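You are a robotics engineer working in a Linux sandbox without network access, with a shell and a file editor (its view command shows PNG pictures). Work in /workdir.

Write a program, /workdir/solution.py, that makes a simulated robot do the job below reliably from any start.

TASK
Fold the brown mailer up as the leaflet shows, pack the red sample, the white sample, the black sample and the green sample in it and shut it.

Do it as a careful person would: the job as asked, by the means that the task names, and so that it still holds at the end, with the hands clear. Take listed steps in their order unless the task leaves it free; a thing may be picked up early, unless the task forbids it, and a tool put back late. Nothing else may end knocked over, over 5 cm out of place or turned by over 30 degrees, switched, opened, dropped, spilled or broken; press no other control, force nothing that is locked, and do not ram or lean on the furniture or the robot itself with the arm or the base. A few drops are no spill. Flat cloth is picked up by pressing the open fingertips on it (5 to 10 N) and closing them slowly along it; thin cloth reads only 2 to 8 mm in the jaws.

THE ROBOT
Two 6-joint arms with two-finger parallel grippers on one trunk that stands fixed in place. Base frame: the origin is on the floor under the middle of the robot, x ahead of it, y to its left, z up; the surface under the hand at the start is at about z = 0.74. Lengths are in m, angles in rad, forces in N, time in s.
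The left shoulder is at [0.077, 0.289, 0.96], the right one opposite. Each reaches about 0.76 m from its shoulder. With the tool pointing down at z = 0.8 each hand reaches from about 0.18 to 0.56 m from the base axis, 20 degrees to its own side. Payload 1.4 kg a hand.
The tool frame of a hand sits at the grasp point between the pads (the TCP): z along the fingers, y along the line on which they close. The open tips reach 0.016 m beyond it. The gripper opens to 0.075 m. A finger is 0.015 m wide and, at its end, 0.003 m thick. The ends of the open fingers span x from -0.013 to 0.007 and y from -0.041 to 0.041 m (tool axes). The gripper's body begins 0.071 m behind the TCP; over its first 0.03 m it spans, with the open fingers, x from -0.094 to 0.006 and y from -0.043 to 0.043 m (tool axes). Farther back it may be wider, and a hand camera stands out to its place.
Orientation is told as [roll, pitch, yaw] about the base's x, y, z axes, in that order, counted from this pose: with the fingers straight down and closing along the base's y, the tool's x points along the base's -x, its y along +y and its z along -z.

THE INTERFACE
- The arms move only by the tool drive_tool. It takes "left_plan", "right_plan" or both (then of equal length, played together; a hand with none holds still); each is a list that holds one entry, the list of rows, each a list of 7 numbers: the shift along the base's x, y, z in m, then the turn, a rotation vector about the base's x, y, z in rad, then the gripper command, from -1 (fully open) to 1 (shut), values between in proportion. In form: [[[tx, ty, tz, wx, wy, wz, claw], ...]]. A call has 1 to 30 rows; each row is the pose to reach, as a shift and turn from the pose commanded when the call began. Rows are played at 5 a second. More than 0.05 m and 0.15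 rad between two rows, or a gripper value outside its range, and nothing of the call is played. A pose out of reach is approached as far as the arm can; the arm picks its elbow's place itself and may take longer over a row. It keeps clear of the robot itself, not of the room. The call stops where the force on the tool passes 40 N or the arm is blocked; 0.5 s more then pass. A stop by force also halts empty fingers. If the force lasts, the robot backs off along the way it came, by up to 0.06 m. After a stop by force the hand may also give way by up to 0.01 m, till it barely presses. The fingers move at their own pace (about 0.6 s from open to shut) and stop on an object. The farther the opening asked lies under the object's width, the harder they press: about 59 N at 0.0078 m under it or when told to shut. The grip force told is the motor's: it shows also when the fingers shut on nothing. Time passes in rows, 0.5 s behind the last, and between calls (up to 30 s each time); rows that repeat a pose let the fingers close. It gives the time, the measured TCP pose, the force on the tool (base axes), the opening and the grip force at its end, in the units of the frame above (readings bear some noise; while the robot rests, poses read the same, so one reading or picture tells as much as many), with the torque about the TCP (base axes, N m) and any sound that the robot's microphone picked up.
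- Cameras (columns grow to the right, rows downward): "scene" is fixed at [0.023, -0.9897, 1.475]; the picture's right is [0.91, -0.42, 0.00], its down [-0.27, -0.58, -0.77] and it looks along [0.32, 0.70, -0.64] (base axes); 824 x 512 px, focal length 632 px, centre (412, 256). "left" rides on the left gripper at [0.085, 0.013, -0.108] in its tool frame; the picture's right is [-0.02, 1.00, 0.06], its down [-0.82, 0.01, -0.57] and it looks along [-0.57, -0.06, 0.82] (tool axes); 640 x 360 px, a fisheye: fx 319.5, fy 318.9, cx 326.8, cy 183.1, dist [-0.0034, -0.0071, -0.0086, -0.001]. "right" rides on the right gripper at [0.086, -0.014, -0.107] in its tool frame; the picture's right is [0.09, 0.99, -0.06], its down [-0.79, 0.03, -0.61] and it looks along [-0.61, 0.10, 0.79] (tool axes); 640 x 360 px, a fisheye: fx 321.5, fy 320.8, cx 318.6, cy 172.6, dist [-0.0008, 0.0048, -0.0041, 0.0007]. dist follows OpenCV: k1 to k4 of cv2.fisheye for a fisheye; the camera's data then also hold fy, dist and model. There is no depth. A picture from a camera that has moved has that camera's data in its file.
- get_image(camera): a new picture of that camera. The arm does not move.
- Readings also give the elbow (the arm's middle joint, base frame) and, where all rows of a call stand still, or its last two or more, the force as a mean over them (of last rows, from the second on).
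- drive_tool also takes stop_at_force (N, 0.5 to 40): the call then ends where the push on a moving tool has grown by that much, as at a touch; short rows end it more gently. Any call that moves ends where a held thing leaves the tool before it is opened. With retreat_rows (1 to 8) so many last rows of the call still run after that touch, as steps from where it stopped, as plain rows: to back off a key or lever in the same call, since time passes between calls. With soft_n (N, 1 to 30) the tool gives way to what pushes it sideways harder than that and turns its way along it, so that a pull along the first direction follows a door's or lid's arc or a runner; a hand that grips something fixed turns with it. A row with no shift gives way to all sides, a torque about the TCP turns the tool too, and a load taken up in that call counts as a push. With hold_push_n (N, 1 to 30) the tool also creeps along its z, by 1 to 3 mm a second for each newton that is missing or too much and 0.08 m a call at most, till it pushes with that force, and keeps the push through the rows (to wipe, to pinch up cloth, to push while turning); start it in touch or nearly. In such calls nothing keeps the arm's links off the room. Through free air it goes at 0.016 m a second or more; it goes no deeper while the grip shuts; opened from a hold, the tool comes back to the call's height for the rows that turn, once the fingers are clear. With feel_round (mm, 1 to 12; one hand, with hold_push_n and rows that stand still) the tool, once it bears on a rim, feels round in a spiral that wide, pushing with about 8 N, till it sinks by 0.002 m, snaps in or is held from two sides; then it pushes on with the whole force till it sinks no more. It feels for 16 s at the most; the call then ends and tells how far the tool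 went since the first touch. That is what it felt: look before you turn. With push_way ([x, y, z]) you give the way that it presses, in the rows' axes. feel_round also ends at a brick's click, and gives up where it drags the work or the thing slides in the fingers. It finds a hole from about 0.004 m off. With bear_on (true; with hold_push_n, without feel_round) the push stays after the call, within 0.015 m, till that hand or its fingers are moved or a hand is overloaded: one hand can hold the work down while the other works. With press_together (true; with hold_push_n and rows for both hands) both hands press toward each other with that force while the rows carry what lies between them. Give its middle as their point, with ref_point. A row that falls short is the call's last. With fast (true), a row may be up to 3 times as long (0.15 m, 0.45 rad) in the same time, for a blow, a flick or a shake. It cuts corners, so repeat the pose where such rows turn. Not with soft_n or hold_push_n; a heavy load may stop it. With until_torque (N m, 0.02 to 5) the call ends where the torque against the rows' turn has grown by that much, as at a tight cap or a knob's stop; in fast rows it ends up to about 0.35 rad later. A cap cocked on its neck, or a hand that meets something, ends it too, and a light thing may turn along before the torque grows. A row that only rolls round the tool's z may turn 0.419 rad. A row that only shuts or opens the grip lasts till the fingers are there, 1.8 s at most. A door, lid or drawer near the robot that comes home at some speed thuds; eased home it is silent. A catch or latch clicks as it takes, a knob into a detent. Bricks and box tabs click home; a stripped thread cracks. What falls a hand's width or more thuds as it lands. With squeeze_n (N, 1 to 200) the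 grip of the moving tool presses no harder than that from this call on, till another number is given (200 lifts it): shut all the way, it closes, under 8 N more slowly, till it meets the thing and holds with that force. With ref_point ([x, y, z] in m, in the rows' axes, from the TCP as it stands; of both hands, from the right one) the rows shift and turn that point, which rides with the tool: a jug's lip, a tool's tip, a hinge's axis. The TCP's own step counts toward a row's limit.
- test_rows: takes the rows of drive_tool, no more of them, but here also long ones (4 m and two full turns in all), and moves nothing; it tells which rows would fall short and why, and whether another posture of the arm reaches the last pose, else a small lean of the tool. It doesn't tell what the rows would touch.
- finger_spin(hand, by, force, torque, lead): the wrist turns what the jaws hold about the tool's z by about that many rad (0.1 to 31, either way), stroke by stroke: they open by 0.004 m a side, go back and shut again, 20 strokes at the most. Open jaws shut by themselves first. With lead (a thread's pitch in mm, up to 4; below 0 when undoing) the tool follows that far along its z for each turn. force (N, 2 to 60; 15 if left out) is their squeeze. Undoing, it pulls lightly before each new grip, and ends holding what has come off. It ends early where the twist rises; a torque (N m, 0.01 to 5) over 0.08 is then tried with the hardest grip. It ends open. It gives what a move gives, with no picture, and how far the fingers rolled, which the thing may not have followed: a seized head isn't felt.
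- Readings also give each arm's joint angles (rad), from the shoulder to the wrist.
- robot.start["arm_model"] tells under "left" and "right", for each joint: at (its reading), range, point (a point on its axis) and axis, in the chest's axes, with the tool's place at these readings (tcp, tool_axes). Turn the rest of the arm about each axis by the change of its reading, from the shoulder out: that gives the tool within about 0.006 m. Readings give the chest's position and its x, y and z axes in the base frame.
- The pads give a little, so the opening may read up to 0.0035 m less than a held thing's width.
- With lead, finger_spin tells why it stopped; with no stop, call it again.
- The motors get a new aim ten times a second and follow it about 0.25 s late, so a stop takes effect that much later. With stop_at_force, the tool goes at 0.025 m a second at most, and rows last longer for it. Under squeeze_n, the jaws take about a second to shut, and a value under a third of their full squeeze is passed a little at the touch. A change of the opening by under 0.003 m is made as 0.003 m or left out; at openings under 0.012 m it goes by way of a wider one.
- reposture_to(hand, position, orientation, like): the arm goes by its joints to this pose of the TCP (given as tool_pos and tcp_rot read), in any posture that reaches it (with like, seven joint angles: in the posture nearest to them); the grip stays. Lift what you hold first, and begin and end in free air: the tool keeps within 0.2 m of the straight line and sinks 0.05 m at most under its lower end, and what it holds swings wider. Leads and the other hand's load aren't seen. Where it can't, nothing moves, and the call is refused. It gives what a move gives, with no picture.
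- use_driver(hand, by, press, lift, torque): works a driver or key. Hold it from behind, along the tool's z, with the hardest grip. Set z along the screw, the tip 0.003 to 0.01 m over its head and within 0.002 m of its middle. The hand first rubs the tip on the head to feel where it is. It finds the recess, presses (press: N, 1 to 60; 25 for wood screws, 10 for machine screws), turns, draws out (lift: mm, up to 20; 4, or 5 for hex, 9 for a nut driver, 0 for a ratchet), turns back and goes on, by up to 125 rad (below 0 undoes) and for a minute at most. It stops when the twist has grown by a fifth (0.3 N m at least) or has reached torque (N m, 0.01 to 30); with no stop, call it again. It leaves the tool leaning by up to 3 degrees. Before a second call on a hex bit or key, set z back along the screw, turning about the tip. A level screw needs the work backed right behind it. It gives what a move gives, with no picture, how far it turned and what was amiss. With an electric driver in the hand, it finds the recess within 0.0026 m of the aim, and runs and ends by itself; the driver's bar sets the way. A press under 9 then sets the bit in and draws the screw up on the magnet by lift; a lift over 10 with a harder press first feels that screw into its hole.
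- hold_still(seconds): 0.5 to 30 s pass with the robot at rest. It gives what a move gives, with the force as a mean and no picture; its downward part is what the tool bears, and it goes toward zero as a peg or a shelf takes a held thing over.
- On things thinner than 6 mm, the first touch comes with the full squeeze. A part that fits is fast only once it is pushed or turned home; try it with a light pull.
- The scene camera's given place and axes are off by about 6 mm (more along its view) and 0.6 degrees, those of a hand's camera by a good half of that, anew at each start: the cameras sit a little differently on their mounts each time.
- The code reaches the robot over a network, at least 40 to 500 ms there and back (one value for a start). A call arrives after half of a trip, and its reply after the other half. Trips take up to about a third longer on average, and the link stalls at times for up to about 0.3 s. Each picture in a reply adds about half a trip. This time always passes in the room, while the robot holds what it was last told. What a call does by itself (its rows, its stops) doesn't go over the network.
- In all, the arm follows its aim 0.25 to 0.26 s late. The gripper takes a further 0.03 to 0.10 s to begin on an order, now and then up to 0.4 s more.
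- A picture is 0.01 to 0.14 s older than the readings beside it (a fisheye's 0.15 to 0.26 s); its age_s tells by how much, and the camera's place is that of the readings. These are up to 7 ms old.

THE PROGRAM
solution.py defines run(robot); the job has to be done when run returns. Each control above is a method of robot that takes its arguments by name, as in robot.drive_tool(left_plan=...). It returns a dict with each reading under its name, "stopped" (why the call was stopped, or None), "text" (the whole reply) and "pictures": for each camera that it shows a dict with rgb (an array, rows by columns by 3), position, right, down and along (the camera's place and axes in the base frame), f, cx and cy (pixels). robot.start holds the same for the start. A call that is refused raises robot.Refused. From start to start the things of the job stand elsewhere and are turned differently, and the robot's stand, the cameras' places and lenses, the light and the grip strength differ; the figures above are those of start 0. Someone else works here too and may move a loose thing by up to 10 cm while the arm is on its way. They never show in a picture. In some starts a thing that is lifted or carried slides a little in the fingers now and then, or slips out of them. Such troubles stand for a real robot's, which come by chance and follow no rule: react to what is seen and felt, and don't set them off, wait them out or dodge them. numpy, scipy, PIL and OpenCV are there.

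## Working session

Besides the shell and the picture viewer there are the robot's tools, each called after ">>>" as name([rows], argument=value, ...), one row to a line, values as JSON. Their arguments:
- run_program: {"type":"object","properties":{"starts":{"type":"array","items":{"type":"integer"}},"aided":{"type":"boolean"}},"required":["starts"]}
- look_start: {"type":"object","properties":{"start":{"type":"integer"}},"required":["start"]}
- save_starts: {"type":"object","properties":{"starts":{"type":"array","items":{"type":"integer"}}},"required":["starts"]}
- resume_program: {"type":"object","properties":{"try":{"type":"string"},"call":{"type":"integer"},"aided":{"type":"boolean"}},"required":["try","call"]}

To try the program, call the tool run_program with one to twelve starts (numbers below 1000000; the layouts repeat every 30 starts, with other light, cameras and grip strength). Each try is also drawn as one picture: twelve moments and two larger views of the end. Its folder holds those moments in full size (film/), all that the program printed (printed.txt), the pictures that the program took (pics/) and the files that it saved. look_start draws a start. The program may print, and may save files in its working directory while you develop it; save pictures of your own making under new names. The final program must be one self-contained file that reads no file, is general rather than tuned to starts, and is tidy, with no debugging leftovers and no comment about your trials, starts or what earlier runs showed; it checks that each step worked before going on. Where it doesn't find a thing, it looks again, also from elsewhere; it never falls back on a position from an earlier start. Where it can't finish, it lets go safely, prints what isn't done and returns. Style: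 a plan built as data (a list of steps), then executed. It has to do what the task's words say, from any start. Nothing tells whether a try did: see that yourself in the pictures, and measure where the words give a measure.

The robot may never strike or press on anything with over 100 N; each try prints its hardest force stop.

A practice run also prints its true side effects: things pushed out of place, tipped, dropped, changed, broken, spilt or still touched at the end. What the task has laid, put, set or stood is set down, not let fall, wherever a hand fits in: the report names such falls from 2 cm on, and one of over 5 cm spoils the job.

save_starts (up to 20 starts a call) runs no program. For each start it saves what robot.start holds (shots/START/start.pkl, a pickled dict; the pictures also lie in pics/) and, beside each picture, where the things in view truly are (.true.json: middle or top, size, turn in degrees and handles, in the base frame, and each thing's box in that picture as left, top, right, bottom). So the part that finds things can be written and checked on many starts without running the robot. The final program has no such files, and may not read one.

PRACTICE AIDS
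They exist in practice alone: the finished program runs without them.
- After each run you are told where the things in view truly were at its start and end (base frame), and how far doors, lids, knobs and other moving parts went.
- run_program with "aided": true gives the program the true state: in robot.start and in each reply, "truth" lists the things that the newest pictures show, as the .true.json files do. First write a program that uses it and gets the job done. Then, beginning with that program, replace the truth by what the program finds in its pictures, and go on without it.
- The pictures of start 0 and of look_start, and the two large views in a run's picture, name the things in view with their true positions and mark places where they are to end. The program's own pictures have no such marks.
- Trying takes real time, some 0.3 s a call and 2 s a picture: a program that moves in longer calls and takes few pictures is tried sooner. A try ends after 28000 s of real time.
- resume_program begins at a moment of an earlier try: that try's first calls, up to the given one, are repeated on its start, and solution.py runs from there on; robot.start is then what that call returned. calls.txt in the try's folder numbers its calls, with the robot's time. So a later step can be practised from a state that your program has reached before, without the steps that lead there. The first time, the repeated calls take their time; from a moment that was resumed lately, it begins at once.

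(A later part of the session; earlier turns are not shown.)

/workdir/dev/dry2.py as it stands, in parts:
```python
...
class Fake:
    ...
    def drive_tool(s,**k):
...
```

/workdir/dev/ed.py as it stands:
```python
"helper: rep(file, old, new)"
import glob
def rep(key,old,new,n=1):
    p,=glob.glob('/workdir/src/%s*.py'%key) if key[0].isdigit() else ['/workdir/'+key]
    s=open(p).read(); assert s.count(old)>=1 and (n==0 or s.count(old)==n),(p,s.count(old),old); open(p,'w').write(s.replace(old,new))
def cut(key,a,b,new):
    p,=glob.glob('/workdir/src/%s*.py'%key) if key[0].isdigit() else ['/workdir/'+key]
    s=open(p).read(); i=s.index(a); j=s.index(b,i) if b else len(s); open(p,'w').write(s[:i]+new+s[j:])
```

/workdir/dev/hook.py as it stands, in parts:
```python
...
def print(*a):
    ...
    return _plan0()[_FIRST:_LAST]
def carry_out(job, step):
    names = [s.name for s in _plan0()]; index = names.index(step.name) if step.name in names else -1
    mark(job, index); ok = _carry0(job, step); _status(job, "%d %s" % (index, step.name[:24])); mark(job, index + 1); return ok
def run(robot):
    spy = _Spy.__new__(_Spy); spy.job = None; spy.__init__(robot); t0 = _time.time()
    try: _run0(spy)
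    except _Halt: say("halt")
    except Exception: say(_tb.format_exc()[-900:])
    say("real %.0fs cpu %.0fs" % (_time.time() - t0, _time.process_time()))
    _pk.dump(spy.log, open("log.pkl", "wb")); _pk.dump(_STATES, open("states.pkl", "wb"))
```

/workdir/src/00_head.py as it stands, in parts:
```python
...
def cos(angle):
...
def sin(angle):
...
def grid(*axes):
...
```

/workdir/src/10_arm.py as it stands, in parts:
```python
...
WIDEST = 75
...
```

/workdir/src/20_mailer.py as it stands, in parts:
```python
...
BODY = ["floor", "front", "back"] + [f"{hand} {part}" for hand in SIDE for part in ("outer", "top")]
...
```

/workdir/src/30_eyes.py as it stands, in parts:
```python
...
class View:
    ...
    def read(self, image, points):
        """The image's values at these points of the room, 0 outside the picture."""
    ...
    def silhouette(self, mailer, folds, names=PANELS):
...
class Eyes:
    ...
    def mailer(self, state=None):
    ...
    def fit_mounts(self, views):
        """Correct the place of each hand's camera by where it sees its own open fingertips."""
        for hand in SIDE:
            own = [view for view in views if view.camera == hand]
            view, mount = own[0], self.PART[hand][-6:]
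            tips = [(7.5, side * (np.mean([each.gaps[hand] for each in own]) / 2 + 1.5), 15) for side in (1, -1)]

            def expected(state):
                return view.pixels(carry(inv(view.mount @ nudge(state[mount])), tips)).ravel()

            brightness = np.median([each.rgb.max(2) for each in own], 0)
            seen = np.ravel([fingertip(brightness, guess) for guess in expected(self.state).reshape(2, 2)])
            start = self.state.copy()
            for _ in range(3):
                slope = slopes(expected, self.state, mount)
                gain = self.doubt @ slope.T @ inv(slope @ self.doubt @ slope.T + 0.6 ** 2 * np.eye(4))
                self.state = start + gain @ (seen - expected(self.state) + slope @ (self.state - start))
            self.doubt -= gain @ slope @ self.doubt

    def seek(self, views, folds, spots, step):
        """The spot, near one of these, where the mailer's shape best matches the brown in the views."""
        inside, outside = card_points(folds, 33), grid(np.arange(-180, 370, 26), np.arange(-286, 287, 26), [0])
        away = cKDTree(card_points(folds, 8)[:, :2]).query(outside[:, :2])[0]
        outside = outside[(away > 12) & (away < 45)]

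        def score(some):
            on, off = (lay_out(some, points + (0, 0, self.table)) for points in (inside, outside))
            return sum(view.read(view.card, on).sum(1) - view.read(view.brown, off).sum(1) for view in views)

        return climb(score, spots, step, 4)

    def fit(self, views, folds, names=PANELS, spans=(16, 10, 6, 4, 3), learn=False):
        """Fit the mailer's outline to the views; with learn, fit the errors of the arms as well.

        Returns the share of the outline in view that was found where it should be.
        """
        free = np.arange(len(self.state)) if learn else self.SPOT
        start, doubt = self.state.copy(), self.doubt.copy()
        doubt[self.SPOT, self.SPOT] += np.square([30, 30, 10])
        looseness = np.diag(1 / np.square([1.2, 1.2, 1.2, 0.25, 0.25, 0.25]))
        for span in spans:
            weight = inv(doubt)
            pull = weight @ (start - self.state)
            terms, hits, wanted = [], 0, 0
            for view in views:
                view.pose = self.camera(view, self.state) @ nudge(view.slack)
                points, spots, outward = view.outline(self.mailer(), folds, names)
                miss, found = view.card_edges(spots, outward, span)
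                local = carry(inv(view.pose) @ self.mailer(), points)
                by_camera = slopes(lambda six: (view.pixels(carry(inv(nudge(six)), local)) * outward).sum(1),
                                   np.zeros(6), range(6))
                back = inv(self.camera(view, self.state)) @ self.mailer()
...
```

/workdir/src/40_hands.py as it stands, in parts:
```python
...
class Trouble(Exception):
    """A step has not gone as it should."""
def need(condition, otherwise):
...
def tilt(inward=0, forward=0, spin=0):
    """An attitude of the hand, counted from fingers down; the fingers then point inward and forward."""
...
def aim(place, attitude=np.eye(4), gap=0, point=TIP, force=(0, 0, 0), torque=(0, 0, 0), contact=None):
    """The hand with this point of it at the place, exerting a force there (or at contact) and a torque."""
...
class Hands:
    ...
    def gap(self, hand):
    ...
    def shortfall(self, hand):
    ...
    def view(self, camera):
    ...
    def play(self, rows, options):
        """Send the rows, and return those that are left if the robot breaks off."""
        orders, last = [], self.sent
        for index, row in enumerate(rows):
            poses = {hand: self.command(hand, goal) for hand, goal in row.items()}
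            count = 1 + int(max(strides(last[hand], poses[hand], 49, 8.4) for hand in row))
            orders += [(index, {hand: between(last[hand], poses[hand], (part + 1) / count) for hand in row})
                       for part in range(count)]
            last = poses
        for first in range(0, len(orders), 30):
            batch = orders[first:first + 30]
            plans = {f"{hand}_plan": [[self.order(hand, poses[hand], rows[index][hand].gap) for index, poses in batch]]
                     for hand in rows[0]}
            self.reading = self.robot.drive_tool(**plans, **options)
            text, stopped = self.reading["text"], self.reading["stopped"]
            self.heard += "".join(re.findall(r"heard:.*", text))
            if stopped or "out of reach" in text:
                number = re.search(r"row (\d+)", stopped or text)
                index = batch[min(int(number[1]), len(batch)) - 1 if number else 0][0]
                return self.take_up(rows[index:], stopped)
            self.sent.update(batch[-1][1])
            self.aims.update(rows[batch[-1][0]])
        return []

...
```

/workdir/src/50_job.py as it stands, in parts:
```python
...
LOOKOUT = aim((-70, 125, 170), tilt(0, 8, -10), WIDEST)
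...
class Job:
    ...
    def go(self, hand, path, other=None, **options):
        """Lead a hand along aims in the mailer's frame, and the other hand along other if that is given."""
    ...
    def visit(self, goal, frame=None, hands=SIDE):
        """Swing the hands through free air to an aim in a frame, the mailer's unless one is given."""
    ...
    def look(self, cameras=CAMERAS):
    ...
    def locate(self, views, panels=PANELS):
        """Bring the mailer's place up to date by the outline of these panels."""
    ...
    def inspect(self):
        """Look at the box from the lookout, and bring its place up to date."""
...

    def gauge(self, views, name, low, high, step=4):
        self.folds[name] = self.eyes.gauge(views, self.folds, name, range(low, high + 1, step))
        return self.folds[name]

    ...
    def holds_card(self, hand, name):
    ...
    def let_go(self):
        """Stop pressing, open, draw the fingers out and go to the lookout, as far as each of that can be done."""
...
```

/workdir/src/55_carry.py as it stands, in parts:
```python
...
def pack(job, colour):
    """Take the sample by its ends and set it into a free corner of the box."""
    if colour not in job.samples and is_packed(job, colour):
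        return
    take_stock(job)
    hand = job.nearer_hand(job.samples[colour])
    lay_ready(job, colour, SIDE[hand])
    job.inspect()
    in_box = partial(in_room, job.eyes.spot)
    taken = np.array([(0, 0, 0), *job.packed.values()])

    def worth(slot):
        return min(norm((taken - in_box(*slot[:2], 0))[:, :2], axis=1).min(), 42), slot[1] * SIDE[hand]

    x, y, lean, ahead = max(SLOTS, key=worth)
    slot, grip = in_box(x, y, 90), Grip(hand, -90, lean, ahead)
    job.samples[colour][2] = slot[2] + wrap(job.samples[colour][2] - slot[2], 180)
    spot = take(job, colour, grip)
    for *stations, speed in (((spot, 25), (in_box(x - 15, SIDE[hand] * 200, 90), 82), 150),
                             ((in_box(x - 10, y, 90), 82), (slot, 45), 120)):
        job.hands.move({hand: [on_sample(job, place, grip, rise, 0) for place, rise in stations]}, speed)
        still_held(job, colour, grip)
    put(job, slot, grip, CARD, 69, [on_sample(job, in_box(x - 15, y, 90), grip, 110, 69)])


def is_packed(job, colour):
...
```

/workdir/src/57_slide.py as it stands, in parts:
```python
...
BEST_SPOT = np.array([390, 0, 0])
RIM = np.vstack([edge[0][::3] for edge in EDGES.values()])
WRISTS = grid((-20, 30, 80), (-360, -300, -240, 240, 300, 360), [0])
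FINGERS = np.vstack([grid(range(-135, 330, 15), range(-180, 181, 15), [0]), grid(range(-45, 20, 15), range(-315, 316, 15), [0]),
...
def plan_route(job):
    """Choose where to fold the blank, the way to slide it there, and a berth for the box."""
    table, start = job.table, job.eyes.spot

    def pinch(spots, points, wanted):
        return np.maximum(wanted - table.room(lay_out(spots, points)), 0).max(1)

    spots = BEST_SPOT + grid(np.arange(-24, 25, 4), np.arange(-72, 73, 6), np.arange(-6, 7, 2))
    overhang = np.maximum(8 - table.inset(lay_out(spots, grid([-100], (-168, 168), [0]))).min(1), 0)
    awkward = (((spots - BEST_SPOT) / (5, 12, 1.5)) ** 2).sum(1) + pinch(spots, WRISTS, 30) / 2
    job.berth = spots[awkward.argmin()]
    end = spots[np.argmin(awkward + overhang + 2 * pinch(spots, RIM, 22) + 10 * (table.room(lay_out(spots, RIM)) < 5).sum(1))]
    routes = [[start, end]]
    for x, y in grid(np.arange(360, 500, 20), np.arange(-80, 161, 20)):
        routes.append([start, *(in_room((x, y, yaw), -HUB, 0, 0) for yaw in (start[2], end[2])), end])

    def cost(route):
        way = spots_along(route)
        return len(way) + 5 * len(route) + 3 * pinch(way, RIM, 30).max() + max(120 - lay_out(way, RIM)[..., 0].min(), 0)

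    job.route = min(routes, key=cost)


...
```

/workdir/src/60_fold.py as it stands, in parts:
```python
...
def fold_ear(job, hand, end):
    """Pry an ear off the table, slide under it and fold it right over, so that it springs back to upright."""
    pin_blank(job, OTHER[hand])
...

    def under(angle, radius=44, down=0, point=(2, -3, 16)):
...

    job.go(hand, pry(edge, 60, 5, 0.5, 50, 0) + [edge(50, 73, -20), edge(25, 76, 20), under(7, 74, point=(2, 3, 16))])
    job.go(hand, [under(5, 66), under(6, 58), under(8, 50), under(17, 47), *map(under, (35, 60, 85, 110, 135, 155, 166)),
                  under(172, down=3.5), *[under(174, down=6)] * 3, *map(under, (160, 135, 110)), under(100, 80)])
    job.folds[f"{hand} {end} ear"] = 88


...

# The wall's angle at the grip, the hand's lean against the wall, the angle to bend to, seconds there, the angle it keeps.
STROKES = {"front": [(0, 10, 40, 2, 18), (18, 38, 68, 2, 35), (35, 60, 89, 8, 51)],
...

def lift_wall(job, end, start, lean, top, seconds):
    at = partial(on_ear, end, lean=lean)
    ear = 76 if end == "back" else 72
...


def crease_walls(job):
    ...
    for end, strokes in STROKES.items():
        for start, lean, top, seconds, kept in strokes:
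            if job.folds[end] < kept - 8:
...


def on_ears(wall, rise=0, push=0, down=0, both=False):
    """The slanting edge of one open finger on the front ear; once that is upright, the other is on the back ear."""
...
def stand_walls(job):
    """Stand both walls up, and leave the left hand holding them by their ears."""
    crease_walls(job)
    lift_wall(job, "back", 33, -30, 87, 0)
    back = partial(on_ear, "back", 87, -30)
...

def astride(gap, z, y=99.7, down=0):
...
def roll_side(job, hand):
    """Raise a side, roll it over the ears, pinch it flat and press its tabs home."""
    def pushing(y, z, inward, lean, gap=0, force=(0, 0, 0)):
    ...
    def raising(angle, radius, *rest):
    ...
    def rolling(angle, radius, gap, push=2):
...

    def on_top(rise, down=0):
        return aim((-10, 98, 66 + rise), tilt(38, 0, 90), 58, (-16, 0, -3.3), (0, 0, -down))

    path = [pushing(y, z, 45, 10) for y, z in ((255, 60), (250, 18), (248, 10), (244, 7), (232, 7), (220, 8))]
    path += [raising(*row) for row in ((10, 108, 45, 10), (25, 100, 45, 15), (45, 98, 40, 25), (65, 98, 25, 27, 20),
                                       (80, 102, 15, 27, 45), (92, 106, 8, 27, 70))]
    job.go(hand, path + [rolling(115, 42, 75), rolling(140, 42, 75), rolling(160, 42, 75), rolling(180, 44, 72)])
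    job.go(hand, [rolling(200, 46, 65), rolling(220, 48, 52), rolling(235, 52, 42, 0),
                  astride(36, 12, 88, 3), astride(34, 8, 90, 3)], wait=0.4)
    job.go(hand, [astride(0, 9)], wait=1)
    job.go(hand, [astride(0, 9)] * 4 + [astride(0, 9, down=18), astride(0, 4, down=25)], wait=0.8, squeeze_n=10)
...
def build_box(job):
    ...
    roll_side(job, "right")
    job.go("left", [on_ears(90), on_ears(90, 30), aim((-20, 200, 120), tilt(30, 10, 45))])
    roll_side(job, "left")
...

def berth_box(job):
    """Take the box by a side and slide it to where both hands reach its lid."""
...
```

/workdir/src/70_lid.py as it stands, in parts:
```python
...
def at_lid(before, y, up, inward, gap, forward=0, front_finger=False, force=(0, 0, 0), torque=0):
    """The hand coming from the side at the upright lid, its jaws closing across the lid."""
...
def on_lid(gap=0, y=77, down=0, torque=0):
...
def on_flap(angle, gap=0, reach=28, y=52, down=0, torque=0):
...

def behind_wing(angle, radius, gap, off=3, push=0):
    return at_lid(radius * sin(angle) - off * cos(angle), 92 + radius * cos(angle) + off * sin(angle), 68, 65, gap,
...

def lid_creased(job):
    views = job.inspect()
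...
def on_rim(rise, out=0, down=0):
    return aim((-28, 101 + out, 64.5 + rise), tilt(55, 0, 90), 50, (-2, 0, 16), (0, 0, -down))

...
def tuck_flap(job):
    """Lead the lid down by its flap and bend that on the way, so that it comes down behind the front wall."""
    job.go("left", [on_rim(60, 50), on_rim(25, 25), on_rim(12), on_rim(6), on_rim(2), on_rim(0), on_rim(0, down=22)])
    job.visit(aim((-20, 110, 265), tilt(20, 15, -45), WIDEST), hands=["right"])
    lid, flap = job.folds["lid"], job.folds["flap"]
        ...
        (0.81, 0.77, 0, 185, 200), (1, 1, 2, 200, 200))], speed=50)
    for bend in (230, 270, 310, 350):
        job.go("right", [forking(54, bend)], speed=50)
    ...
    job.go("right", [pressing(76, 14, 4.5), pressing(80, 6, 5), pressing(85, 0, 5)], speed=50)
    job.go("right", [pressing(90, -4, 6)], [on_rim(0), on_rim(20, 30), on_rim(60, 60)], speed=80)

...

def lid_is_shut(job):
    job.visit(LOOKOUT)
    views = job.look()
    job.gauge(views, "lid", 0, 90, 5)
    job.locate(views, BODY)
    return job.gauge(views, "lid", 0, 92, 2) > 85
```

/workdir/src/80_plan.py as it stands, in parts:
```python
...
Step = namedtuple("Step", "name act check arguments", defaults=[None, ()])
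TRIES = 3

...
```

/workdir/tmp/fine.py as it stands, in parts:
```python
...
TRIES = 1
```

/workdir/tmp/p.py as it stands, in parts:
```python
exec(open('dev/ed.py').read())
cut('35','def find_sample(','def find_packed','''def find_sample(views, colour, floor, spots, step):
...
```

```bash
cd /workdir && for s in 0 1 2 3 4 5 8; do grep -h "heard\|build the" runs/059_start$s/out.txt | cut -c1-110 | tr '\n' ' '; echo; done; cat > /tmp/e.py <<'EOF'
exec(open('dev/ed.py').read())
cut('60','    path = [pushing(y, z, 45, 10)','    job.go(hand, path + [rolling(115','''    path = [pushing(*row, 10) for row in ((244, 60, 12), (243, 18, 12), (242, 10, 14), (240, 7, 16), (230, 7, 22),
                                          (220, 7, 26))]
    path += [raising(*row) for row in ((18.5, 113, 28, 10), (40, 105, 32, 20), (65, 98, 25, 27, 20),
                                       (80, 102, 15, 27, 45), (92, 106, 8, 27, 70))]
''')
cut('60','    job.go(hand, [under(5, 66)','    job.folds[f"{hand} {end} ear"] = 88','''    job.go(hand, [under(5, 66), under(6, 58), under(8, 50), under(17, 47),
                  *map(under, (35, 60, 85, 110, 135, 152, 161, 166, 169)), under(171, down=1.5), under(172, down=3.5),
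                  *[under(174, down=6)] * 3, *map(under, (160, 135, 110)), under(100, 80)])
''')
rep('60','aim((-20, 200, 120), tilt(30, 10, 45))','aim((-20, 180, 120), tilt(22, 10, 45))')
cut('70','def behind_wing','def lid_creased','''def over_wing(before, gap=WIDEST):
    return at_lid(before, 120, 135, 50, gap)


def behind_wing(angle, radius, gap, off=3, push=0):
    return at_lid(radius * sin(angle) - off * cos(angle), 92 + radius * cos(angle) + off * sin(angle), 68,
                  np.interp(angle, (30, 110), (48, 65)), gap, 0, True, (-push * cos(angle), -push * sin(angle), 0))


def fold_wing(job, hand):
    """Push a wing round and pinch it against the lid for a moment, so that it springs back to square."""
    at = behind_wing
    job.go(hand, [at(0, 44, 75, 18)])
    job.go(hand, [at(0, 44, 75)] + [at(angle, 44, 75, push=2.5) for angle in (10, 30, 50)], speed=60)
    job.go(hand, [at(70, 44, 70, push=3), at(90, 44, 60, push=3), at(105, 42, 50, push=3), at(120, 42, 40, push=1.5),
                  at(135, 42, 33), at(150, 40, 23)], speed=60)
    job.go(hand, [at(180, 35, 0, 1.5)], wait=0.6)
    pinched = job.hands.gap(hand)
    job.go(hand, [at(150, 40, 26), at(120, 42, 46), at(95, 42, 60), at(60, 60, 75)])
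    need(3.5 < pinched < 14, f"the {hand} wing was not folded over")
    job.folds[f"{hand} wing"] = 92


def crease_lid(job):
    job.visit(over_wing(70))
    job.go("left", [over_wing(0, 60), on_lid(60, 95), on_lid(60)], [over_wing(10), behind_wing(0, 44, 75, 18)], wait=0.2)
    job.go("left", [on_lid()], wait=0.6)
    job.holds_card("left", "lid")
    job.go("left", [on_lid(down=6)])
    fold_wing(job, "right")
    job.go("right", [on_flap(0, 60, 35, 120), on_flap(0, 60), on_flap(0, 60), on_flap(0)], wait=0.6)
    job.holds_card("right", "flap")
    job.go("right", [on_flap(angle, torque=200) for angle in (15, 35, 55, 75, 84)], [on_lid(down=6, torque=200)], wait=3)
    job.go("right", [on_flap(65, torque=100), on_flap(44)], [on_lid(down=6)])
    job.folds["flap"] = 44
    job.go("right", [on_flap(44, down=6)], [on_lid(), on_lid(40), on_lid(40), on_lid(50, 100)])
    fold_wing(job, "left")
    job.go("right", [on_flap(44), on_flap(44, 50), on_flap(44, 50), on_flap(44, 50, 35, 120), over_wing(90)], [over_wing(90)])


''')
rep('70','(-28, 101 + out, 64.5 + rise)','(-28, 100 + out, 64.5 + rise)')
rep('70','''    job.go("left", [on_rim(60, 50), on_rim(25, 25), on_rim(12), on_rim(6), on_rim(2), on_rim(0), on_rim(0, down=22)])
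''','''    job.go("left", [on_rim(70, 22), on_rim(25, 18), on_rim(12), on_rim(6), on_rim(2), on_rim(0), on_rim(0, down=15)])
    need(job.hands.shortfall("left")[2] < 15, "the fingers have slipped off the rim")
''')
rep('70','[on_rim(0), on_rim(20, 30), on_rim(60, 60)]','[on_rim(0), on_rim(15, 20), on_rim(60, 25)]')
rep('70','for bend in (230, 270, 310, 350)','for bend in (215, 260, 305, 350)')
cut('70','def lid_is_shut',None,'''def lid_is_shut(job):
    job.visit(LOOKOUT)
    views = job.look()
    tucked = [{"lid": lid, "flap": np.interp(lid, (64, 78, 91), (102, 99, 89))} for lid in range(64, 93, 2)]
    untucked = [{"lid": lid, "flap": flap} for lid, flap in grid(range(0, 67, 6), range(30, 81, 10))]
    job.folds.update(job.eyes.likeliest(views, job.folds, tucked + untucked))
    job.locate(views, BODY)
    job.folds.update(job.eyes.likeliest(views, job.folds, tucked + untucked))
    return job.folds["lid"] > 85


''')
cut('30','    def gauge(self',None,'''    def likeliest(self, views, folds, changes):
        """The one of these changes to the folds that best matches the views, or else is the smallest."""
        def match(angles):
            shapes = (view.silhouette(self.mailer(), {**folds, **angles}) for view in views)
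            return (sum(np.vdot(shape, view.card) for shape, view in zip(shapes, views))
                    - 4 * sum(abs(angle - folds[name]) for name, angle in angles.items()))

        return max(changes, key=match)


''')
rep('50','''        self.folds[name] = self.eyes.gauge(views, self.folds, name, range(low, high + 1, step))
''','''        """Bring the angle of a crease up to date."""
        self.folds.update(self.eyes.likeliest(views, self.folds, [{name: angle} for angle in range(low, high + 1, step)]))
''')
EOF
python /tmp/e.py; python dev/dry2.py 390,0,0 wide steps=4-17 | grep -v "take\|put\|move_s";  python dev/dry2.py 372,66,3 405,-30,-3  steps=4-10; python dev/dry2.py 378,10,2.5 396,-10,2.5 390,40,0 steps=16-17
```

```text
   #181 heard: click, click    #194 heard: click, click #204 365s 10 build the box | [391  -5   1 742] err[0.9 0.2 0.2 1. ] lO90 lT95 lI86 rO90 rT93 rI86 
   #245 heard: click, click    #258 heard: click, click #268 442s 10 build the box | [391  65   3 741] err[-0.2  0.1 -0.   1.6] lO90 lT95 lI86 rO90 rT94 rI86 
   #210 heard: click, click    #221 heard: click, click #231 384s 10 build the box | [370  50   1 743] err[ 0.4 -0.2  0.   1.3] lO90 lT95 lI85 rO90 rT93 rI86 
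   #164 heard: click, click    #177 heard: click, click #187 307s 10 build the box | [395   3   2 735] err[ 0.1 -1.1 -0.3  2.5] lO90 lT94 lI86 rO90 rT93 rI86 
   #215 heard: click, click    #228 heard: click, click #238 406s 10 build the box | [387  66   4 733] err[1.9 0.1 0.4 0.6] lO90 lT93 lI86 rO90 rT93 rI86 
   #215 heard: click, click    #228 heard: click, click #238 405s 10 build the box | [392  -1   1 750] err[ 0.9  0.7 -0.2  1.8] lO90 lT93 lI86 rO90 rT94 rI85 
   #181 heard: click, click    #194 heard: click, click #204 333s 10 build the box | [393  -2   0 749] err[ 0.  -0.3  0.   1. ] lO90 lT94 lI86 rO90 rT93 rI86 
== 390,0,0 534s 182 calls
  WIDE fold_ear:46 -341 right [ 110 -341  148]
  WIDE fold_ear:47 -330 left [-26 329 123]
  WIDE roll_side:158 -339 right [   7 -339  211]
  WIDE crease_lid:48 -343 right [ 118 -342  216]
  WIDE fold_wing:35 -343 right [ 118 -342  216]
  WIDE fold_wing:36 -343 right [ 110 -342  216]
  WIDE fold_wing:37 -327 left [ 62 327 185]
  WIDE fold_wing:41 -340 right [  49 -339  193]
  WIDE crease_lid:53 -338 right [  55 -337  237]
  WIDE crease_lid:60 -336 right [  -3 -335  253]
  WIDE tuck_flap:98 -334 left [-25 334 175]
  WIDE tuck_flap:114 -339 left [-25 339 188]
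  WIDE lid_is_shut:128 -331 left [-18 330 197]
== 372,66,3 242s 69 calls
  LIMIT fold_ear:46 1 25 right [33 75 24 87 19 32]
  LIMIT roll_side:163 1 24 right [ 24  28 120  15 -34 116]
  LIMIT box_stands:176 1 1 right [ 24  35 122  14 -27 116]
== 405,-30,-3 242s 69 calls
  LIMIT fold_ear:46 -3 25 left [-28  80  13  90 -19 -26]
== 378,10,2.5 95s 33 calls
== 396,-10,2.5 95s 33 calls
  LIMIT fold_wing:37 1 7 left [  -9   39  112    3   62 -117]
  LIMIT fold_wing:39 1 1 left [  -9   40  109    4   62 -117]
  LIMIT fold_wing:41 1 1 left [  -9   39  112    3   62 -116]
== 390,40,0 95s 33 calls
  LIMIT fold_wing:37 -3 7 right [ 14  40 110   0 -61 120]
  LIMIT fold_wing:39 -3 1 right [ 14  42 107   2 -61 120]
  LIMIT fold_wing:41 -3 1 right [ 14  40 110   1 -61 120]
  LIMIT crease_lid:53 1 7 right [ 15  29  96  32 -51 116]
  LIMIT tuck_flap:102 3 6 right [ 38  51  30  76 -15 -50]
```

```bash
cd /workdir && cat > /tmp/e.py <<'EOF'
exec(open('dev/ed.py').read())
rep('70','(30, 110), (48, 65)','(30, 110), (48, 60)')
rep('57','WRISTS = grid((-20, 30, 80), (-360, -300, -240, 240, 300, 360), [0])','WRISTS = grid((-20, 25, 70, 115), (-335, -290, -245, 245, 290, 335), [0])')
rep('57','''pinch(spots, WRISTS, 30) / 2
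    job.berth = spots[awkward.argmin()]
''','''pinch(spots, WRISTS, 30)
    job.berth = BEST_SPOT + np.clip(spots[awkward.argmin()] - BEST_SPOT, (-10, -24, -2), (2, 24, 2))
''')
rep('55','''    if colour not in job.samples and is_packed(job, colour):
        return
''','')
rep('60','lift_wall(job, "back", 33, -30, 87, 0)','lift_wall(job, "back", job.folds["back"], -30, 87, 0)')
rep('60','lift_wall(job, end, start, lean, top, seconds)\n                at','lift_wall(job, end, job.folds[end], lean, top, seconds)\n                at')
rep('60','for start, lean, top, seconds, kept in strokes','for lean, top, seconds, kept in strokes')
cut('60',"# The wall's angle at the grip",'    at = partial(on_ear, end, lean=lean)','''# The hand's lean against the wall, the angle to bend to, the seconds there, and the angle that the wall then keeps.
STROKES = {"front": [(10, 40, 2, 18), (38, 68, 2, 35), (60, 89, 8, 51)], "back": [(4, 52, 2, 21), (-18, 74, 2, 33)]}


def lift_wall(job, end, lean, top, seconds):
    start = job.folds[end]
''')
rep('60','lift_wall(job, "back", job.folds["back"], ','lift_wall(job, "back", ')
rep('60','lift_wall(job, end, job.folds[end], ','lift_wall(job, end, ')
cut('60','    def on_top(rise','    path = [pushing(*row','')
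cut('60','    job.go(hand, [astride(0, 9)], wait=1)','def berth_box','''    for _ in range(3):
        job.go(hand, [astride(0, 9)], wait=1, squeeze_n=200)
        need(5 < job.hands.gap(hand) < 16, f"the {hand} side is not in the fingers")
        job.go(hand, [astride(0, 9)] * 4 + [astride(0, 9, down=18), astride(0, 4, down=25)], wait=0.8, squeeze_n=10)
        if "click" in job.hands.heard:
            break
    job.go(hand, [astride(0, 4, down=2), astride(30, 4, 97), astride(30, 4, 97), astride(30, 85, 97)], squeeze_n=200)
    job.folds.update({f"{hand} {part}": 90 for part in ("outer", "top", "inner", "front ear", "back ear")})


def press_side(job, hand):
    """Lay the slanting edges of both fingers across the top of a side, and bear down on it."""
    def on_top(rise, down=0):
        return aim((-10, 98, 66 + rise), tilt(38, 0, 90), 58, (-16, 0, -3.3), (0, 0, -down))

    job.go(hand, [on_top(25), on_top(5), on_top(0), on_top(0, 10)])
    need(job.hands.shortfall(hand)[2] < 15, f"the {hand} side does not stand")
    job.go(hand, [on_top(0, 24)], wait=0.4)


def build_box(job):
    if job.folds["right outer"] > 80:
        press_side(job, "right")
    else:
        stand_walls(job)
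        roll_side(job, "right")
        press_side(job, "right")
        job.go("left", [on_ears(90), on_ears(90, 30), aim((-20, 180, 120), tilt(22, 10, 45))])
    roll_side(job, "left")
    press_side(job, "left")


def box_stands(job):
    views = job.inspect()
    return all([job.gauge(views, name, 2, 90) > 80 for name in ("front", "back", "left outer", "right outer")])


''')
cut('80','def carry_out','def run','''def carry_out(job, step):
    """Do a step and check it. After trouble let go, see how things stand and try again."""
    for attempt in range(TRIES):
        try:
            if not (attempt and step.check and step.check(job, *step.arguments)):
                step.act(job, *step.arguments)
                need(not step.check or step.check(job, *step.arguments), "it does not look done")
            return True
        except Trouble as trouble:
            print(f"{step.name}: {trouble}")
            job.let_go()
    return False


''')
rep('80','TRIES = 3','TRIES = 4')
rep('40','''            self.reading = self.robot.drive_tool(**plans, **options)
''','''            try:
                self.reading = self.robot.drive_tool(**plans, **options)
            except self.robot.Refused as refusal:
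                raise Trouble(refusal) from refusal
''')
EOF
python /tmp/e.py; python dev/dry2.py 380,30,2.5 396,-30,2.5 390,30,-3 steps=16-17; python dev/dry2.py 390,0,0 steps=4-15; dev/build
```

```text
== 380,30,2.5 95s 33 calls
== 396,-30,2.5 95s 33 calls
  LIMIT crease_lid:48 1 8 left [  -9   40  110    5   62 -117]
  LIMIT crease_lid:49 1 1 left [  -9   40  110    5   62 -117]
  LIMIT crease_lid:51 1 0 left [  -9   42  111    7   56 -117]
  LIMIT crease_lid:55 0 1 left [  -9   42  111    8   56 -118]
  LIMIT crease_lid:56 1 1 left [  -9   42  111    7   56 -117]
  LIMIT crease_lid:58 1 0 left [  -9   40  110    5   62 -117]
  LIMIT fold_wing:37 -1 7 left [ -13   37  111    6   56 -119]
  LIMIT fold_wing:39 -1 1 left [ -13   38  108    7   56 -119]
  LIMIT fold_wing:41 -1 1 left [ -13   37  110    6   56 -119]
== 390,30,-3 95s 33 calls
  LIMIT fold_wing:37 -2 7 right [ 13  36 113   3 -56 120]
  LIMIT fold_wing:39 -2 1 right [ 13  37 111   5 -56 120]
  LIMIT fold_wing:41 -2 1 right [ 13  36 113   4 -56 120]
  LIMIT crease_lid:53 -1 7 right [ 14  26 102  28 -51 118]
  LIMIT crease_lid:55 1 1 right [ 15  19 113   8 -46 116]
== 390,0,0 467s 160 calls
```

>>> run_program(starts=[0,1,2,4,6,9,10,11,12,15], aided=true)

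```text
start 0: the program ran to its end; ended at 733 s after 334 calls; force stops 1, the hardest at 40 N; side effects: none; picture: runs/064_start0/film.png
truly, at the start (base frame, m): brown mailer middle [0.319, -0.069, 0.741], turned -80.0 degrees; red sample middle [0.303, 0.297, 0.748], turned 163.0 degrees; brown mailer inside top [0.323, -0.068, 0.742], turned -80.0 degrees; white sample middle [0.22, -0.31, 0.748], turned 16.0 degrees; black sample middle [0.499, 0.313, 0.748], turned -75.0 degrees; green sample middle [0.36, -0.48, 0.748], turned -32.0 degrees; brown mailer right outer wall middle [0.341, -0.202, 0.741], turned to 0.0 degrees (shut 90.0, open 0.0); brown mailer right wall top middle [0.347, -0.237, 0.741], turned to 0.0 degrees (shut 90.0, open 0.0); brown mailer left wall top middle [0.29, 0.098, 0.741], turned to 0.0 degrees (shut 90.0, open 0.0); brown mailer left inner wall middle [0.285, 0.132, 0.741], turned to 0.0 degrees (shut 90.0, open 0.0); brown mailer left outer wall middle [0.296, 0.064, 0.741], turned to 0.0 degrees (shut 90.0, open 0.0); brown mailer right inner wall middle [0.353, -0.27, 0.741], turned to 0.0 degrees (shut 90.0, open 0.0); brown mailer right front ear middle [0.247, -0.212, 0.741], turned to -0.0 degrees (shut 90.0, open 0.0); brown mailer left back ear middle [0.39, 0.073, 0.741], turned to 0.0 degrees (shut 90.0, open 0.0); brown mailer right back ear middle [0.433, -0.18, 0.741], turned to 0.0 degrees (shut 90.0, open 0.0); brown mailer left front ear middle [0.204, 0.042, 0.741], turned to -0.0 degrees (shut 90.0, open 0.0)
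truly, at the end (base frame, m): brown mailer middle [0.388, 0.012, 0.741], turned -87.0 degrees; red sample middle [0.421, 0.054, 0.751], turned -85.0 degrees; brown mailer inside top [0.392, 0.012, 0.742], turned -87.0 degrees; white sample middle [0.422, -0.027, 0.751], turned -87.0 degrees; black sample middle [0.364, 0.052, 0.751], turned 94.0 degrees; green sample middle [0.368, -0.033, 0.751], turned -88.0 degrees; brown mailer left wall top middle [0.382, 0.112, 0.804], turned to 93.5 degrees (shut 90.0, open 0.0); brown mailer right wall top middle [0.393, -0.088, 0.804], turned to 93.5 degrees (shut 90.0, open 0.0); brown mailer left lid wing middle [0.445, 0.131, 0.868], turned to 0.4 degrees (shut 90.0, open 0.0); brown mailer right lid wing middle [0.458, -0.099, 0.868], turned to 1.1 degrees (shut 90.0, open 0.0); brown mailer left outer wall middle [0.382, 0.116, 0.773], turned to 89.6 degrees (shut 90.0, open 0.0); brown mailer left inner wall middle [0.382, 0.108, 0.773], turned to 85.8 degrees (shut 90.0, open 0.0); brown mailer right outer wall middle [0.394, -0.091, 0.773], turned to 89.6 degrees (shut 90.0, open 0.0); brown mailer right inner wall middle [0.393, -0.084, 0.773], turned to 85.9 degrees (shut 90.0, open 0.0); brown mailer tuck flap middle [0.453, 0.016, 0.957], turned to -0.0 degrees (shut 90.0, open 0.0); brown mailer lid middle [0.452, 0.016, 0.866], turned to -0.5 degrees (shut 90.0, open 0.0)
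truly, parts that move: brown mailer right outer wall turns from 90 (shut) to 0 (open) degrees: 0 at the start, 0 to 90.4 on the way, 89.6 at the end; brown mailer right wall top turns from 90 (shut) to 0 (open) degrees: 0 at the start, 0 to 98.9 on the way, 93.5 at the end; brown mailer left wall top turns from 90 (shut) to 0 (open) degrees: 0 at the start, 0 to 98.9 on the way, 93.5 at the end; brown mailer left inner wall turns from 90 (shut) to 0 (open) degrees: 0 at the start, 0 to 109.4 on the way, 85.8 at the end; brown mailer left outer wall turns from 90 (shut) to 0 (open) degrees: 0 at the start, 0 to 90.4 on the way, 89.6 at the end; brown mailer right inner wall turns from 90 (shut) to 0 (open) degrees: 0 at the start, 0 to 111.5 on the way, 85.9 at the end; brown mailer right front ear turns from 90 (shut) to 0 (open) degrees: -0 at the start, -0 to 90.7 on the way, 89.6 at the end; brown mailer left back ear turns from 90 (shut) to 0 (open) degrees: 0 at the start, 0 to 91.8 on the way, 89.6 at the end
fold the wings and the flap: the right wing was not folded over
fold the wings and the flap: the right wing was not folded over
fold the wings and the flap: the right wing was not folded over
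fold the wings and the flap: the right wing was not folded over
Not done: fold the wings and the flap; shut the lid

start 1: the program ran to its end; ended at 936 s after 449 calls; force stops 0; side effects: none; picture: runs/064_start1/film.png
truly, at the start (base frame, m): brown mailer middle [0.304, 0.044, 0.739], turned -83.0 degrees; red sample middle [0.472, -0.157, 0.746], turned 152.0 degrees; brown mailer inside top [0.308, 0.044, 0.74], turned -83.0 degrees; white sample middle [0.412, -0.257, 0.746], turned 75.0 degrees; black sample middle [0.478, 0.32, 0.746], turned 55.0 degrees; green sample middle [0.326, 0.365, 0.746], turned -145.0 degrees; brown mailer left outer wall middle [0.288, 0.178, 0.739], turned to 0.0 degrees (shut 90.0, open 0.0); brown mailer left wall top middle [0.284, 0.212, 0.739], turned to 0.0 degrees (shut 90.0, open 0.0); brown mailer left inner wall middle [0.28, 0.246, 0.739], turned to 0.0 degrees (shut 90.0, open 0.0); brown mailer left back ear middle [0.383, 0.182, 0.739], turned to 0.0 degrees (shut 90.0, open 0.0); brown mailer right front ear middle [0.225, -0.095, 0.739], turned to -0.0 degrees (shut 90.0, open 0.0); brown mailer right outer wall middle [0.32, -0.09, 0.739], turned to 0.0 degrees (shut 90.0, open 0.0); brown mailer left front ear middle [0.195, 0.16, 0.739], turned to -0.0 degrees (shut 90.0, open 0.0); brown mailer front wall middle [0.209, 0.033, 0.739], turned to 0.0 degrees (shut 90.0, open 0.0); brown mailer right wall top middle [0.324, -0.125, 0.739], turned to 0.0 degrees (shut 90.0, open 0.0); brown mailer back wall middle [0.399, 0.055, 0.739], turned to -0.0 degrees (shut 90.0, open 0.0)
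truly, at the end (base frame, m): brown mailer middle [0.386, 0.013, 0.739], turned -87.0 degrees; red sample middle [0.424, -0.027, 0.749], turned -87.0 degrees; brown mailer inside top [0.39, 0.013, 0.74], turned -87.0 degrees; white sample middle [0.364, -0.033, 0.749], turned -87.0 degrees; black sample middle [0.416, 0.052, 0.749], turned 94.0 degrees; green sample middle [0.363, 0.054, 0.749], turned -87.0 degrees; brown mailer left wall top middle [0.381, 0.113, 0.802], turned to 92.0 degrees (shut 90.0, open 0.0); brown mailer right wall top middle [0.391, -0.087, 0.801], turned to 93.4 degrees (shut 90.0, open 0.0); brown mailer right lid wing middle [0.456, -0.1, 0.865], turned to 1.3 degrees (shut 90.0, open 0.0); brown mailer left lid wing middle [0.445, 0.131, 0.865], turned to 0.3 degrees (shut 90.0, open 0.0); brown mailer left outer wall middle [0.381, 0.116, 0.77], turned to 89.6 degrees (shut 90.0, open 0.0); brown mailer left inner wall middle [0.381, 0.109, 0.77], turned to 87.4 degrees (shut 90.0, open 0.0); brown mailer right outer wall middle [0.391, -0.091, 0.77], turned to 89.6 degrees (shut 90.0, open 0.0); brown mailer right inner wall middle [0.391, -0.084, 0.77], turned to 85.9 degrees (shut 90.0, open 0.0); brown mailer tuck flap middle [0.451, 0.016, 0.954], turned to -0.0 degrees (shut 90.0, open 0.0); brown mailer lid middle [0.451, 0.016, 0.864], turned to -0.6 degrees (shut 90.0, open 0.0)
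truly, parts that move: brown mailer left outer wall turns from 90 (shut) to 0 (open) degrees: 0 at the start, 0 to 90.4 on the way, 89.6 at the end; brown mailer left wall top turns from 90 (shut) to 0 (open) degrees: 0 at the start, 0 to 98 on the way, 92 at the end; brown mailer left inner wall turns from 90 (shut) to 0 (open) degrees: 0 at the start, 0 to 110.8 on the way, 87.4 at the end; brown mailer left back ear turns from 90 (shut) to 0 (open) degrees: 0 at the start, 0 to 90.7 on the way, 89.6 at the end; brown mailer right front ear turns from 90 (shut) to 0 (open) degrees: -0 at the start, -0 to 90.7 on the way, 89.6 at the end; brown mailer right outer wall turns from 90 (shut) to 0 (open) degrees: 0 at the start, 0 to 90.2 on the way, 89.6 at the end; brown mailer left front ear turns from 90 (shut) to 0 (open) degrees: -0 at the start, -0 to 90.5 on the way, 89.6 at the end; brown mailer front wall turns from 90 (shut) to 0 (open) degrees: 0 at the start, 0 to 89.5 on the way, 89.5 at the end
fold the right front ear: it does not look done
fold the right front ear: it does not look done
set the box straight: a pose was out of reach
pack the red sample: the red sample is not in the fingers
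fold the wings and the flap: the right wing was not folded over
fold the wings and the flap: the right wing was not folded over
fold the wings and the flap: the right wing was not folded over
fold the wings and the flap: the right wing was not folded over
Not done: fold the wings and the flap; shut the lid

start 2: the program ran to its end; ended at 465 s after 212 calls; force stops 1, the hardest at 44 N; side effects: none; picture: runs/064_start2/film.png
truly, at the start (base frame, m): brown mailer middle [0.415, 0.101, 0.742], turned -85.0 degrees; red sample middle [0.375, -0.302, 0.75], turned -40.0 degrees; brown mailer inside top [0.419, 0.101, 0.744], turned -85.0 degrees; white sample middle [0.49, -0.236, 0.75], turned -1.0 degrees; black sample middle [0.283, 0.386, 0.75], turned -99.0 degrees; green sample middle [0.414, 0.385, 0.75], turned 59.0 degrees; brown mailer left front ear middle [0.311, 0.221, 0.742], turned to -0.0 degrees (shut 90.0, open 0.0); brown mailer right front ear middle [0.331, -0.035, 0.742], turned to -0.0 degrees (shut 90.0, open 0.0); brown mailer left outer wall middle [0.404, 0.235, 0.742], turned to 0.0 degrees (shut 90.0, open 0.0); brown mailer left wall top middle [0.402, 0.27, 0.742], turned to 0.0 degrees (shut 90.0, open 0.0); brown mailer right wall top middle [0.428, -0.069, 0.742], turned to 0.0 degrees (shut 90.0, open 0.0); brown mailer front wall middle [0.32, 0.093, 0.742], turned to 0.0 degrees (shut 90.0, open 0.0); brown mailer right inner wall middle [0.431, -0.103, 0.742], turned to 0.0 degrees (shut 90.0, open 0.0); brown mailer right outer wall middle [0.426, -0.034, 0.742], turned to 0.0 degrees (shut 90.0, open 0.0); brown mailer left inner wall middle [0.399, 0.304, 0.742], turned to 0.0 degrees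 (shut 90.0, open 0.0); brown mailer left back ear middle [0.499, 0.236, 0.742], turned to 0.0 degrees (shut 90.0, open 0.0)
truly, at the end (base frame, m): brown mailer middle [0.387, 0.039, 0.742], turned -103.0 degrees; red sample middle [0.412, -0.333, 0.75], turned -83.0 degrees; brown mailer inside top [0.391, 0.038, 0.744], turned -103.0 degrees; white sample middle [0.49, -0.236, 0.75], turned -1.0 degrees; black sample middle [0.251, 0.41, 0.75], turned -98.0 degrees; green sample middle [0.445, 0.421, 0.75], turned 64.0 degrees; brown mailer right inner wall middle [0.362, -0.074, 0.814], turned to 61.4 degrees (shut 90.0, open 0.0); brown mailer right front ear middle [0.306, -0.045, 0.784], turned to 90.6 degrees (shut 90.0, open 0.0); brown mailer left inner wall middle [0.42, 0.186, 0.82], turned to 13.4 degrees (shut 90.0, open 0.0); brown mailer left front ear middle [0.35, 0.15, 0.784], turned to 90.0 degrees (shut 90.0, open 0.0); brown mailer right wall top middle [0.356, -0.1, 0.795], turned to 36.9 degrees (shut 90.0, open 0.0); brown mailer left wall top middle [0.42, 0.188, 0.785], turned to 42.8 degrees (shut 90.0, open 0.0); brown mailer right outer wall middle [0.36, -0.081, 0.767], turned to 51.5 degrees (shut 90.0, open 0.0); brown mailer left outer wall middle [0.415, 0.164, 0.762], turned to 38.7 degrees (shut 90.0, open 0.0); brown mailer front wall middle [0.305, 0.057, 0.767], turned to 51.1 degrees (shut 90.0, open 0.0); brown mailer right back ear middle [0.429, -0.072, 0.784], turned to 90.4 degrees (shut 90.0, open 0.0)
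truly, parts that move: brown mailer left front ear turns from 90 (shut) to 0 (open) degrees: -0 at the start, -0 to 93.6 on the way, 90 at the end; brown mailer right front ear turns from 90 (shut) to 0 (open) degrees: -0 at the start, -0 to 127.2 on the way, 90.6 at the end; brown mailer left outer wall turns from 90 (shut) to 0 (open) degrees: 0 at the start, 0 to 75.3 on the way, 38.7 at the end; brown mailer left wall top turns from 90 (shut) to 0 (open) degrees: 0 at the start, 0 to 87.3 on the way, 42.8 at the end; brown mailer right wall top turns from 90 (shut) to 0 (open) degrees: 0 at the start, -0.1 to 69.6 on the way, 36.9 at the end; brown mailer front wall turns from 90 (shut) to 0 (open) degrees: 0 at the start, 0 to 85.3 on the way, 51.1 at the end; brown mailer right inner wall turns from 90 (shut) to 0 (open) degrees: 0 at the start, 0 to 115.3 on the way, 61.4 at the end; brown mailer right outer wall turns from 90 (shut) to 0 (open) degrees: 0 at the start, 0 to 90.4 on the way, 51.5 at the end
build the box: stopped in row 6 (left hand): the force on the tool pas
build the box: the back ear is not in the fingers
build the box: the back ear is not in the fingers
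build the box: the back ear is not in the fingers
Not done: build the box; set the box straight; pack the red sample; pack the whi

start 4: the program ran to its end; ended at 497 s after 217 calls; force stops 0; side effects: none; picture: runs/064_start4/film.png
truly, at the start (base frame, m): brown mailer middle [0.285, 0.037, 0.732], turned -86.0 degrees; red sample middle [0.247, -0.27, 0.739], turned -11.0 degrees; brown mailer inside top [0.289, 0.037, 0.733], turned -86.0 degrees; white sample middle [0.402, -0.172, 0.739], turned -16.0 degrees; black sample middle [0.559, 0.238, 0.739], turned -161.0 degrees; green sample middle [0.372, 0.416, 0.739], turned -46.0 degrees; brown mailer left back ear middle [0.37, 0.171, 0.732], turned to 0.0 degrees (shut 90.0, open 0.0); brown mailer left wall top middle [0.274, 0.206, 0.732], turned to 0.0 degrees (shut 90.0, open 0.0); brown mailer right outer wall middle [0.293, -0.098, 0.732], turned to 0.0 degrees (shut 90.0, open 0.0); brown mailer left outer wall middle [0.276, 0.171, 0.732], turned to 0.0 degrees (shut 90.0, open 0.0); brown mailer left inner wall middle [0.272, 0.24, 0.732], turned to 0.0 degrees (shut 90.0, open 0.0); brown mailer right front ear middle [0.199, -0.098, 0.732], turned to -0.0 degrees (shut 90.0, open 0.0); brown mailer right wall top middle [0.295, -0.133, 0.732], turned to 0.0 degrees (shut 90.0, open 0.0); brown mailer right inner wall middle [0.297, -0.167, 0.732], turned to 0.0 degrees (shut 90.0, open 0.0); brown mailer left lid wing middle [0.468, 0.164, 0.732], turned to 0.0 degrees (shut 90.0, open 0.0); brown mailer front wall middle [0.189, 0.031, 0.732], turned to 0.0 degrees (shut 90.0, open 0.0)
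truly, at the end (base frame, m): brown mailer middle [0.379, 0.073, 0.732], turned -84.0 degrees; red sample middle [0.247, -0.27, 0.739], turned -11.0 degrees; brown mailer inside top [0.382, 0.073, 0.733], turned -84.0 degrees; white sample middle [0.426, -0.317, 0.739], turned -16.0 degrees; black sample middle [0.547, 0.332, 0.739], turned -161.0 degrees; green sample middle [0.46, 0.386, 0.739], turned -46.0 degrees; brown mailer right inner wall middle [0.39, -0.05, 0.798], turned to 69.8 degrees (shut 90.0, open 0.0); brown mailer left wall top middle [0.369, 0.173, 0.795], turned to 93.1 degrees (shut 90.0, open 0.0); brown mailer right lid wing middle [0.46, -0.035, 0.859], turned to -1.4 degrees (shut 90.0, open 0.0); brown mailer left lid wing middle [0.437, 0.195, 0.858], turned to -1.4 degrees (shut 90.0, open 0.0); brown mailer right wall top middle [0.393, -0.076, 0.779], turned to 36.0 degrees (shut 90.0, open 0.0); brown mailer right front ear middle [0.353, -0.03, 0.762], turned to 89.9 degrees (shut 90.0, open 0.0); brown mailer left outer wall middle [0.368, 0.176, 0.764], turned to 89.6 degrees (shut 90.0, open 0.0); brown mailer left inner wall middle [0.369, 0.169, 0.764], turned to 86.3 degrees (shut 90.0, open 0.0); brown mailer right outer wall middle [0.391, -0.053, 0.754], turned to 43.6 degrees (shut 90.0, open 0.0); brown mailer right back ear middle [0.425, -0.026, 0.763], turned to 84.5 degrees (shut 90.0, open 0.0)
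truly, parts that move: brown mailer left back ear turns from 90 (shut) to 0 (open) degrees: 0 at the start, 0 to 93.4 on the way, 89.5 at the end; brown mailer left wall top turns from 90 (shut) to 0 (open) degrees: 0 at the start, 0 to 94.2 on the way, 93.1 at the end; brown mailer right outer wall turns from 90 (shut) to 0 (open) degrees: 0 at the start, 0 to 90.3 on the way, 43.6 at the end; brown mailer left outer wall turns from 90 (shut) to 0 (open) degrees: 0 at the start, 0 to 90.4 on the way, 89.6 at the end; brown mailer left inner wall turns from 90 (shut) to 0 (open) degrees: 0 at the start, 0 to 111.7 on the way, 86.3 at the end; brown mailer right front ear turns from 90 (shut) to 0 (open) degrees: -0 at the start, -0 to 119.2 on the way, 89.9 at the end; brown mailer right wall top turns from 90 (shut) to 0 (open) degrees: 0 at the start, 0 to 65.7 on the way, 36 at the end; brown mailer right inner wall turns from 90 (shut) to 0 (open) degrees: 0 at the start, 0 to 116.6 on the way, 69.8 at the end
build the box: it does not look done
build the box: the back ear is not in the fingers
build the box: the back ear is not in the fingers
build the box: the back ear is not in the fingers
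Not done: build the box; set the box straight; pack the red sample; pack the whi

start 6: the program ran to its end; ended at 545 s after 285 calls; force stops 0; side effects: none; picture: runs/064_start6/film.png
truly, at the start (base frame, m): brown mailer middle [0.343, -0.075, 0.74], turned -100.0 degrees; red sample middle [0.365, -0.45, 0.747], turned -106.0 degrees; brown mailer inside top [0.347, -0.075, 0.741], turned -100.0 degrees; white sample middle [0.547, 0.08, 0.747], turned -42.0 degrees; black sample middle [0.444, -0.386, 0.747], turned 100.0 degrees; green sample middle [0.435, 0.243, 0.747], turned -175.0 degrees; brown mailer left front ear middle [0.272, 0.068, 0.74], turned to -0.0 degrees (shut 90.0, open 0.0); brown mailer right wall top middle [0.314, -0.242, 0.74], turned to 0.0 degrees (shut 90.0, open 0.0); brown mailer right inner wall middle [0.308, -0.276, 0.74], turned to 0.0 degrees (shut 90.0, open 0.0); brown mailer right outer wall middle [0.32, -0.208, 0.74], turned to 0.0 degrees (shut 90.0, open 0.0); brown mailer left outer wall middle [0.366, 0.058, 0.74], turned to 0.0 degrees (shut 90.0, open 0.0); brown mailer right front ear middle [0.228, -0.185, 0.74], turned to -0.0 degrees (shut 90.0, open 0.0); brown mailer front wall middle [0.249, -0.058, 0.74], turned to 0.0 degrees (shut 90.0, open 0.0); brown mailer left wall top middle [0.372, 0.093, 0.74], turned to 0.0 degrees (shut 90.0, open 0.0); brown mailer right back ear middle [0.414, -0.217, 0.74], turned to 0.0 degrees (shut 90.0, open 0.0); brown mailer left inner wall middle [0.378, 0.127, 0.74], turned to 0.0 degrees (shut 90.0, open 0.0)
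truly, at the end (base frame, m): brown mailer middle [0.386, -0.011, 0.74], turned -90.0 degrees; red sample middle [0.42, -0.05, 0.75], turned 90.0 degrees; brown mailer inside top [0.39, -0.011, 0.741], turned -90.0 degrees; white sample middle [0.396, 0.389, 0.747], turned -41.0 degrees; black sample middle [0.444, -0.386, 0.747], turned 100.0 degrees; green sample middle [0.491, 0.315, 0.747], turned -174.0 degrees; brown mailer right wall top middle [0.386, -0.111, 0.803], turned to 93.2 degrees (shut 90.0, open 0.0); brown mailer left wall top middle [0.387, 0.089, 0.803], turned to 93.6 degrees (shut 90.0, open 0.0); brown mailer right lid wing middle [0.453, -0.127, 0.867], turned to -1.4 degrees (shut 90.0, open 0.0); brown mailer left lid wing middle [0.454, 0.104, 0.866], turned to -1.4 degrees (shut 90.0, open 0.0); brown mailer right outer wall middle [0.386, -0.115, 0.772], turned to 89.6 degrees (shut 90.0, open 0.0); brown mailer right inner wall middle [0.386, -0.108, 0.771], turned to 86.2 degrees (shut 90.0, open 0.0); brown mailer left outer wall middle [0.387, 0.092, 0.772], turned to 89.6 degrees (shut 90.0, open 0.0); brown mailer left inner wall middle [0.387, 0.085, 0.771], turned to 85.8 degrees (shut 90.0, open 0.0); brown mailer tuck flap middle [0.455, -0.011, 0.955], turned to -0.0 degrees (shut 90.0, open 0.0); brown mailer lid middle [0.453, -0.011, 0.865], turned to -1.1 degrees (shut 90.0, open 0.0)
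truly, parts that move: brown mailer left front ear turns from 90 (shut) to 0 (open) degrees: -0 at the start, -0 to 91.3 on the way, 89.6 at the end; brown mailer right wall top turns from 90 (shut) to 0 (open) degrees: 0 at the start, 0 to 98.8 on the way, 93.2 at the end; brown mailer right inner wall turns from 90 (shut) to 0 (open) degrees: 0 at the start, 0 to 108.4 on the way, 86.2 at the end; brown mailer right outer wall turns from 90 (shut) to 0 (open) degrees: 0 at the start, 0 to 90.4 on the way, 89.6 at the end; brown mailer left outer wall turns from 90 (shut) to 0 (open) degrees: 0 at the start, 0 to 90.3 on the way, 89.6 at the end; brown mailer right front ear turns from 90 (shut) to 0 (open) degrees: -0 at the start, -0 to 91.1 on the way, 89.6 at the end; brown mailer front wall turns from 90 (shut) to 0 (open) degrees: 0 at the start, 0 to 89.5 on the way, 89.5 at the end; brown mailer left wall top turns from 90 (shut) to 0 (open) degrees: 0 at the start, 0 to 98.7 on the way, 93.6 at the end
move samples out of the way: the white sample is not where it was put
pack the red sample: the red sample is not in the fingers
pack the red sample: the red sample is not in the fingers
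pack the red sample: it does not look done
pack the red sample: the red sample cannot be seen
Not done: pack the red sample; pack the white sample; pack the black sample; pac

start 9: the program ran to its end; ended at 567 s after 275 calls; force stops 0; side effects: none; picture: runs/064_start9/film.png
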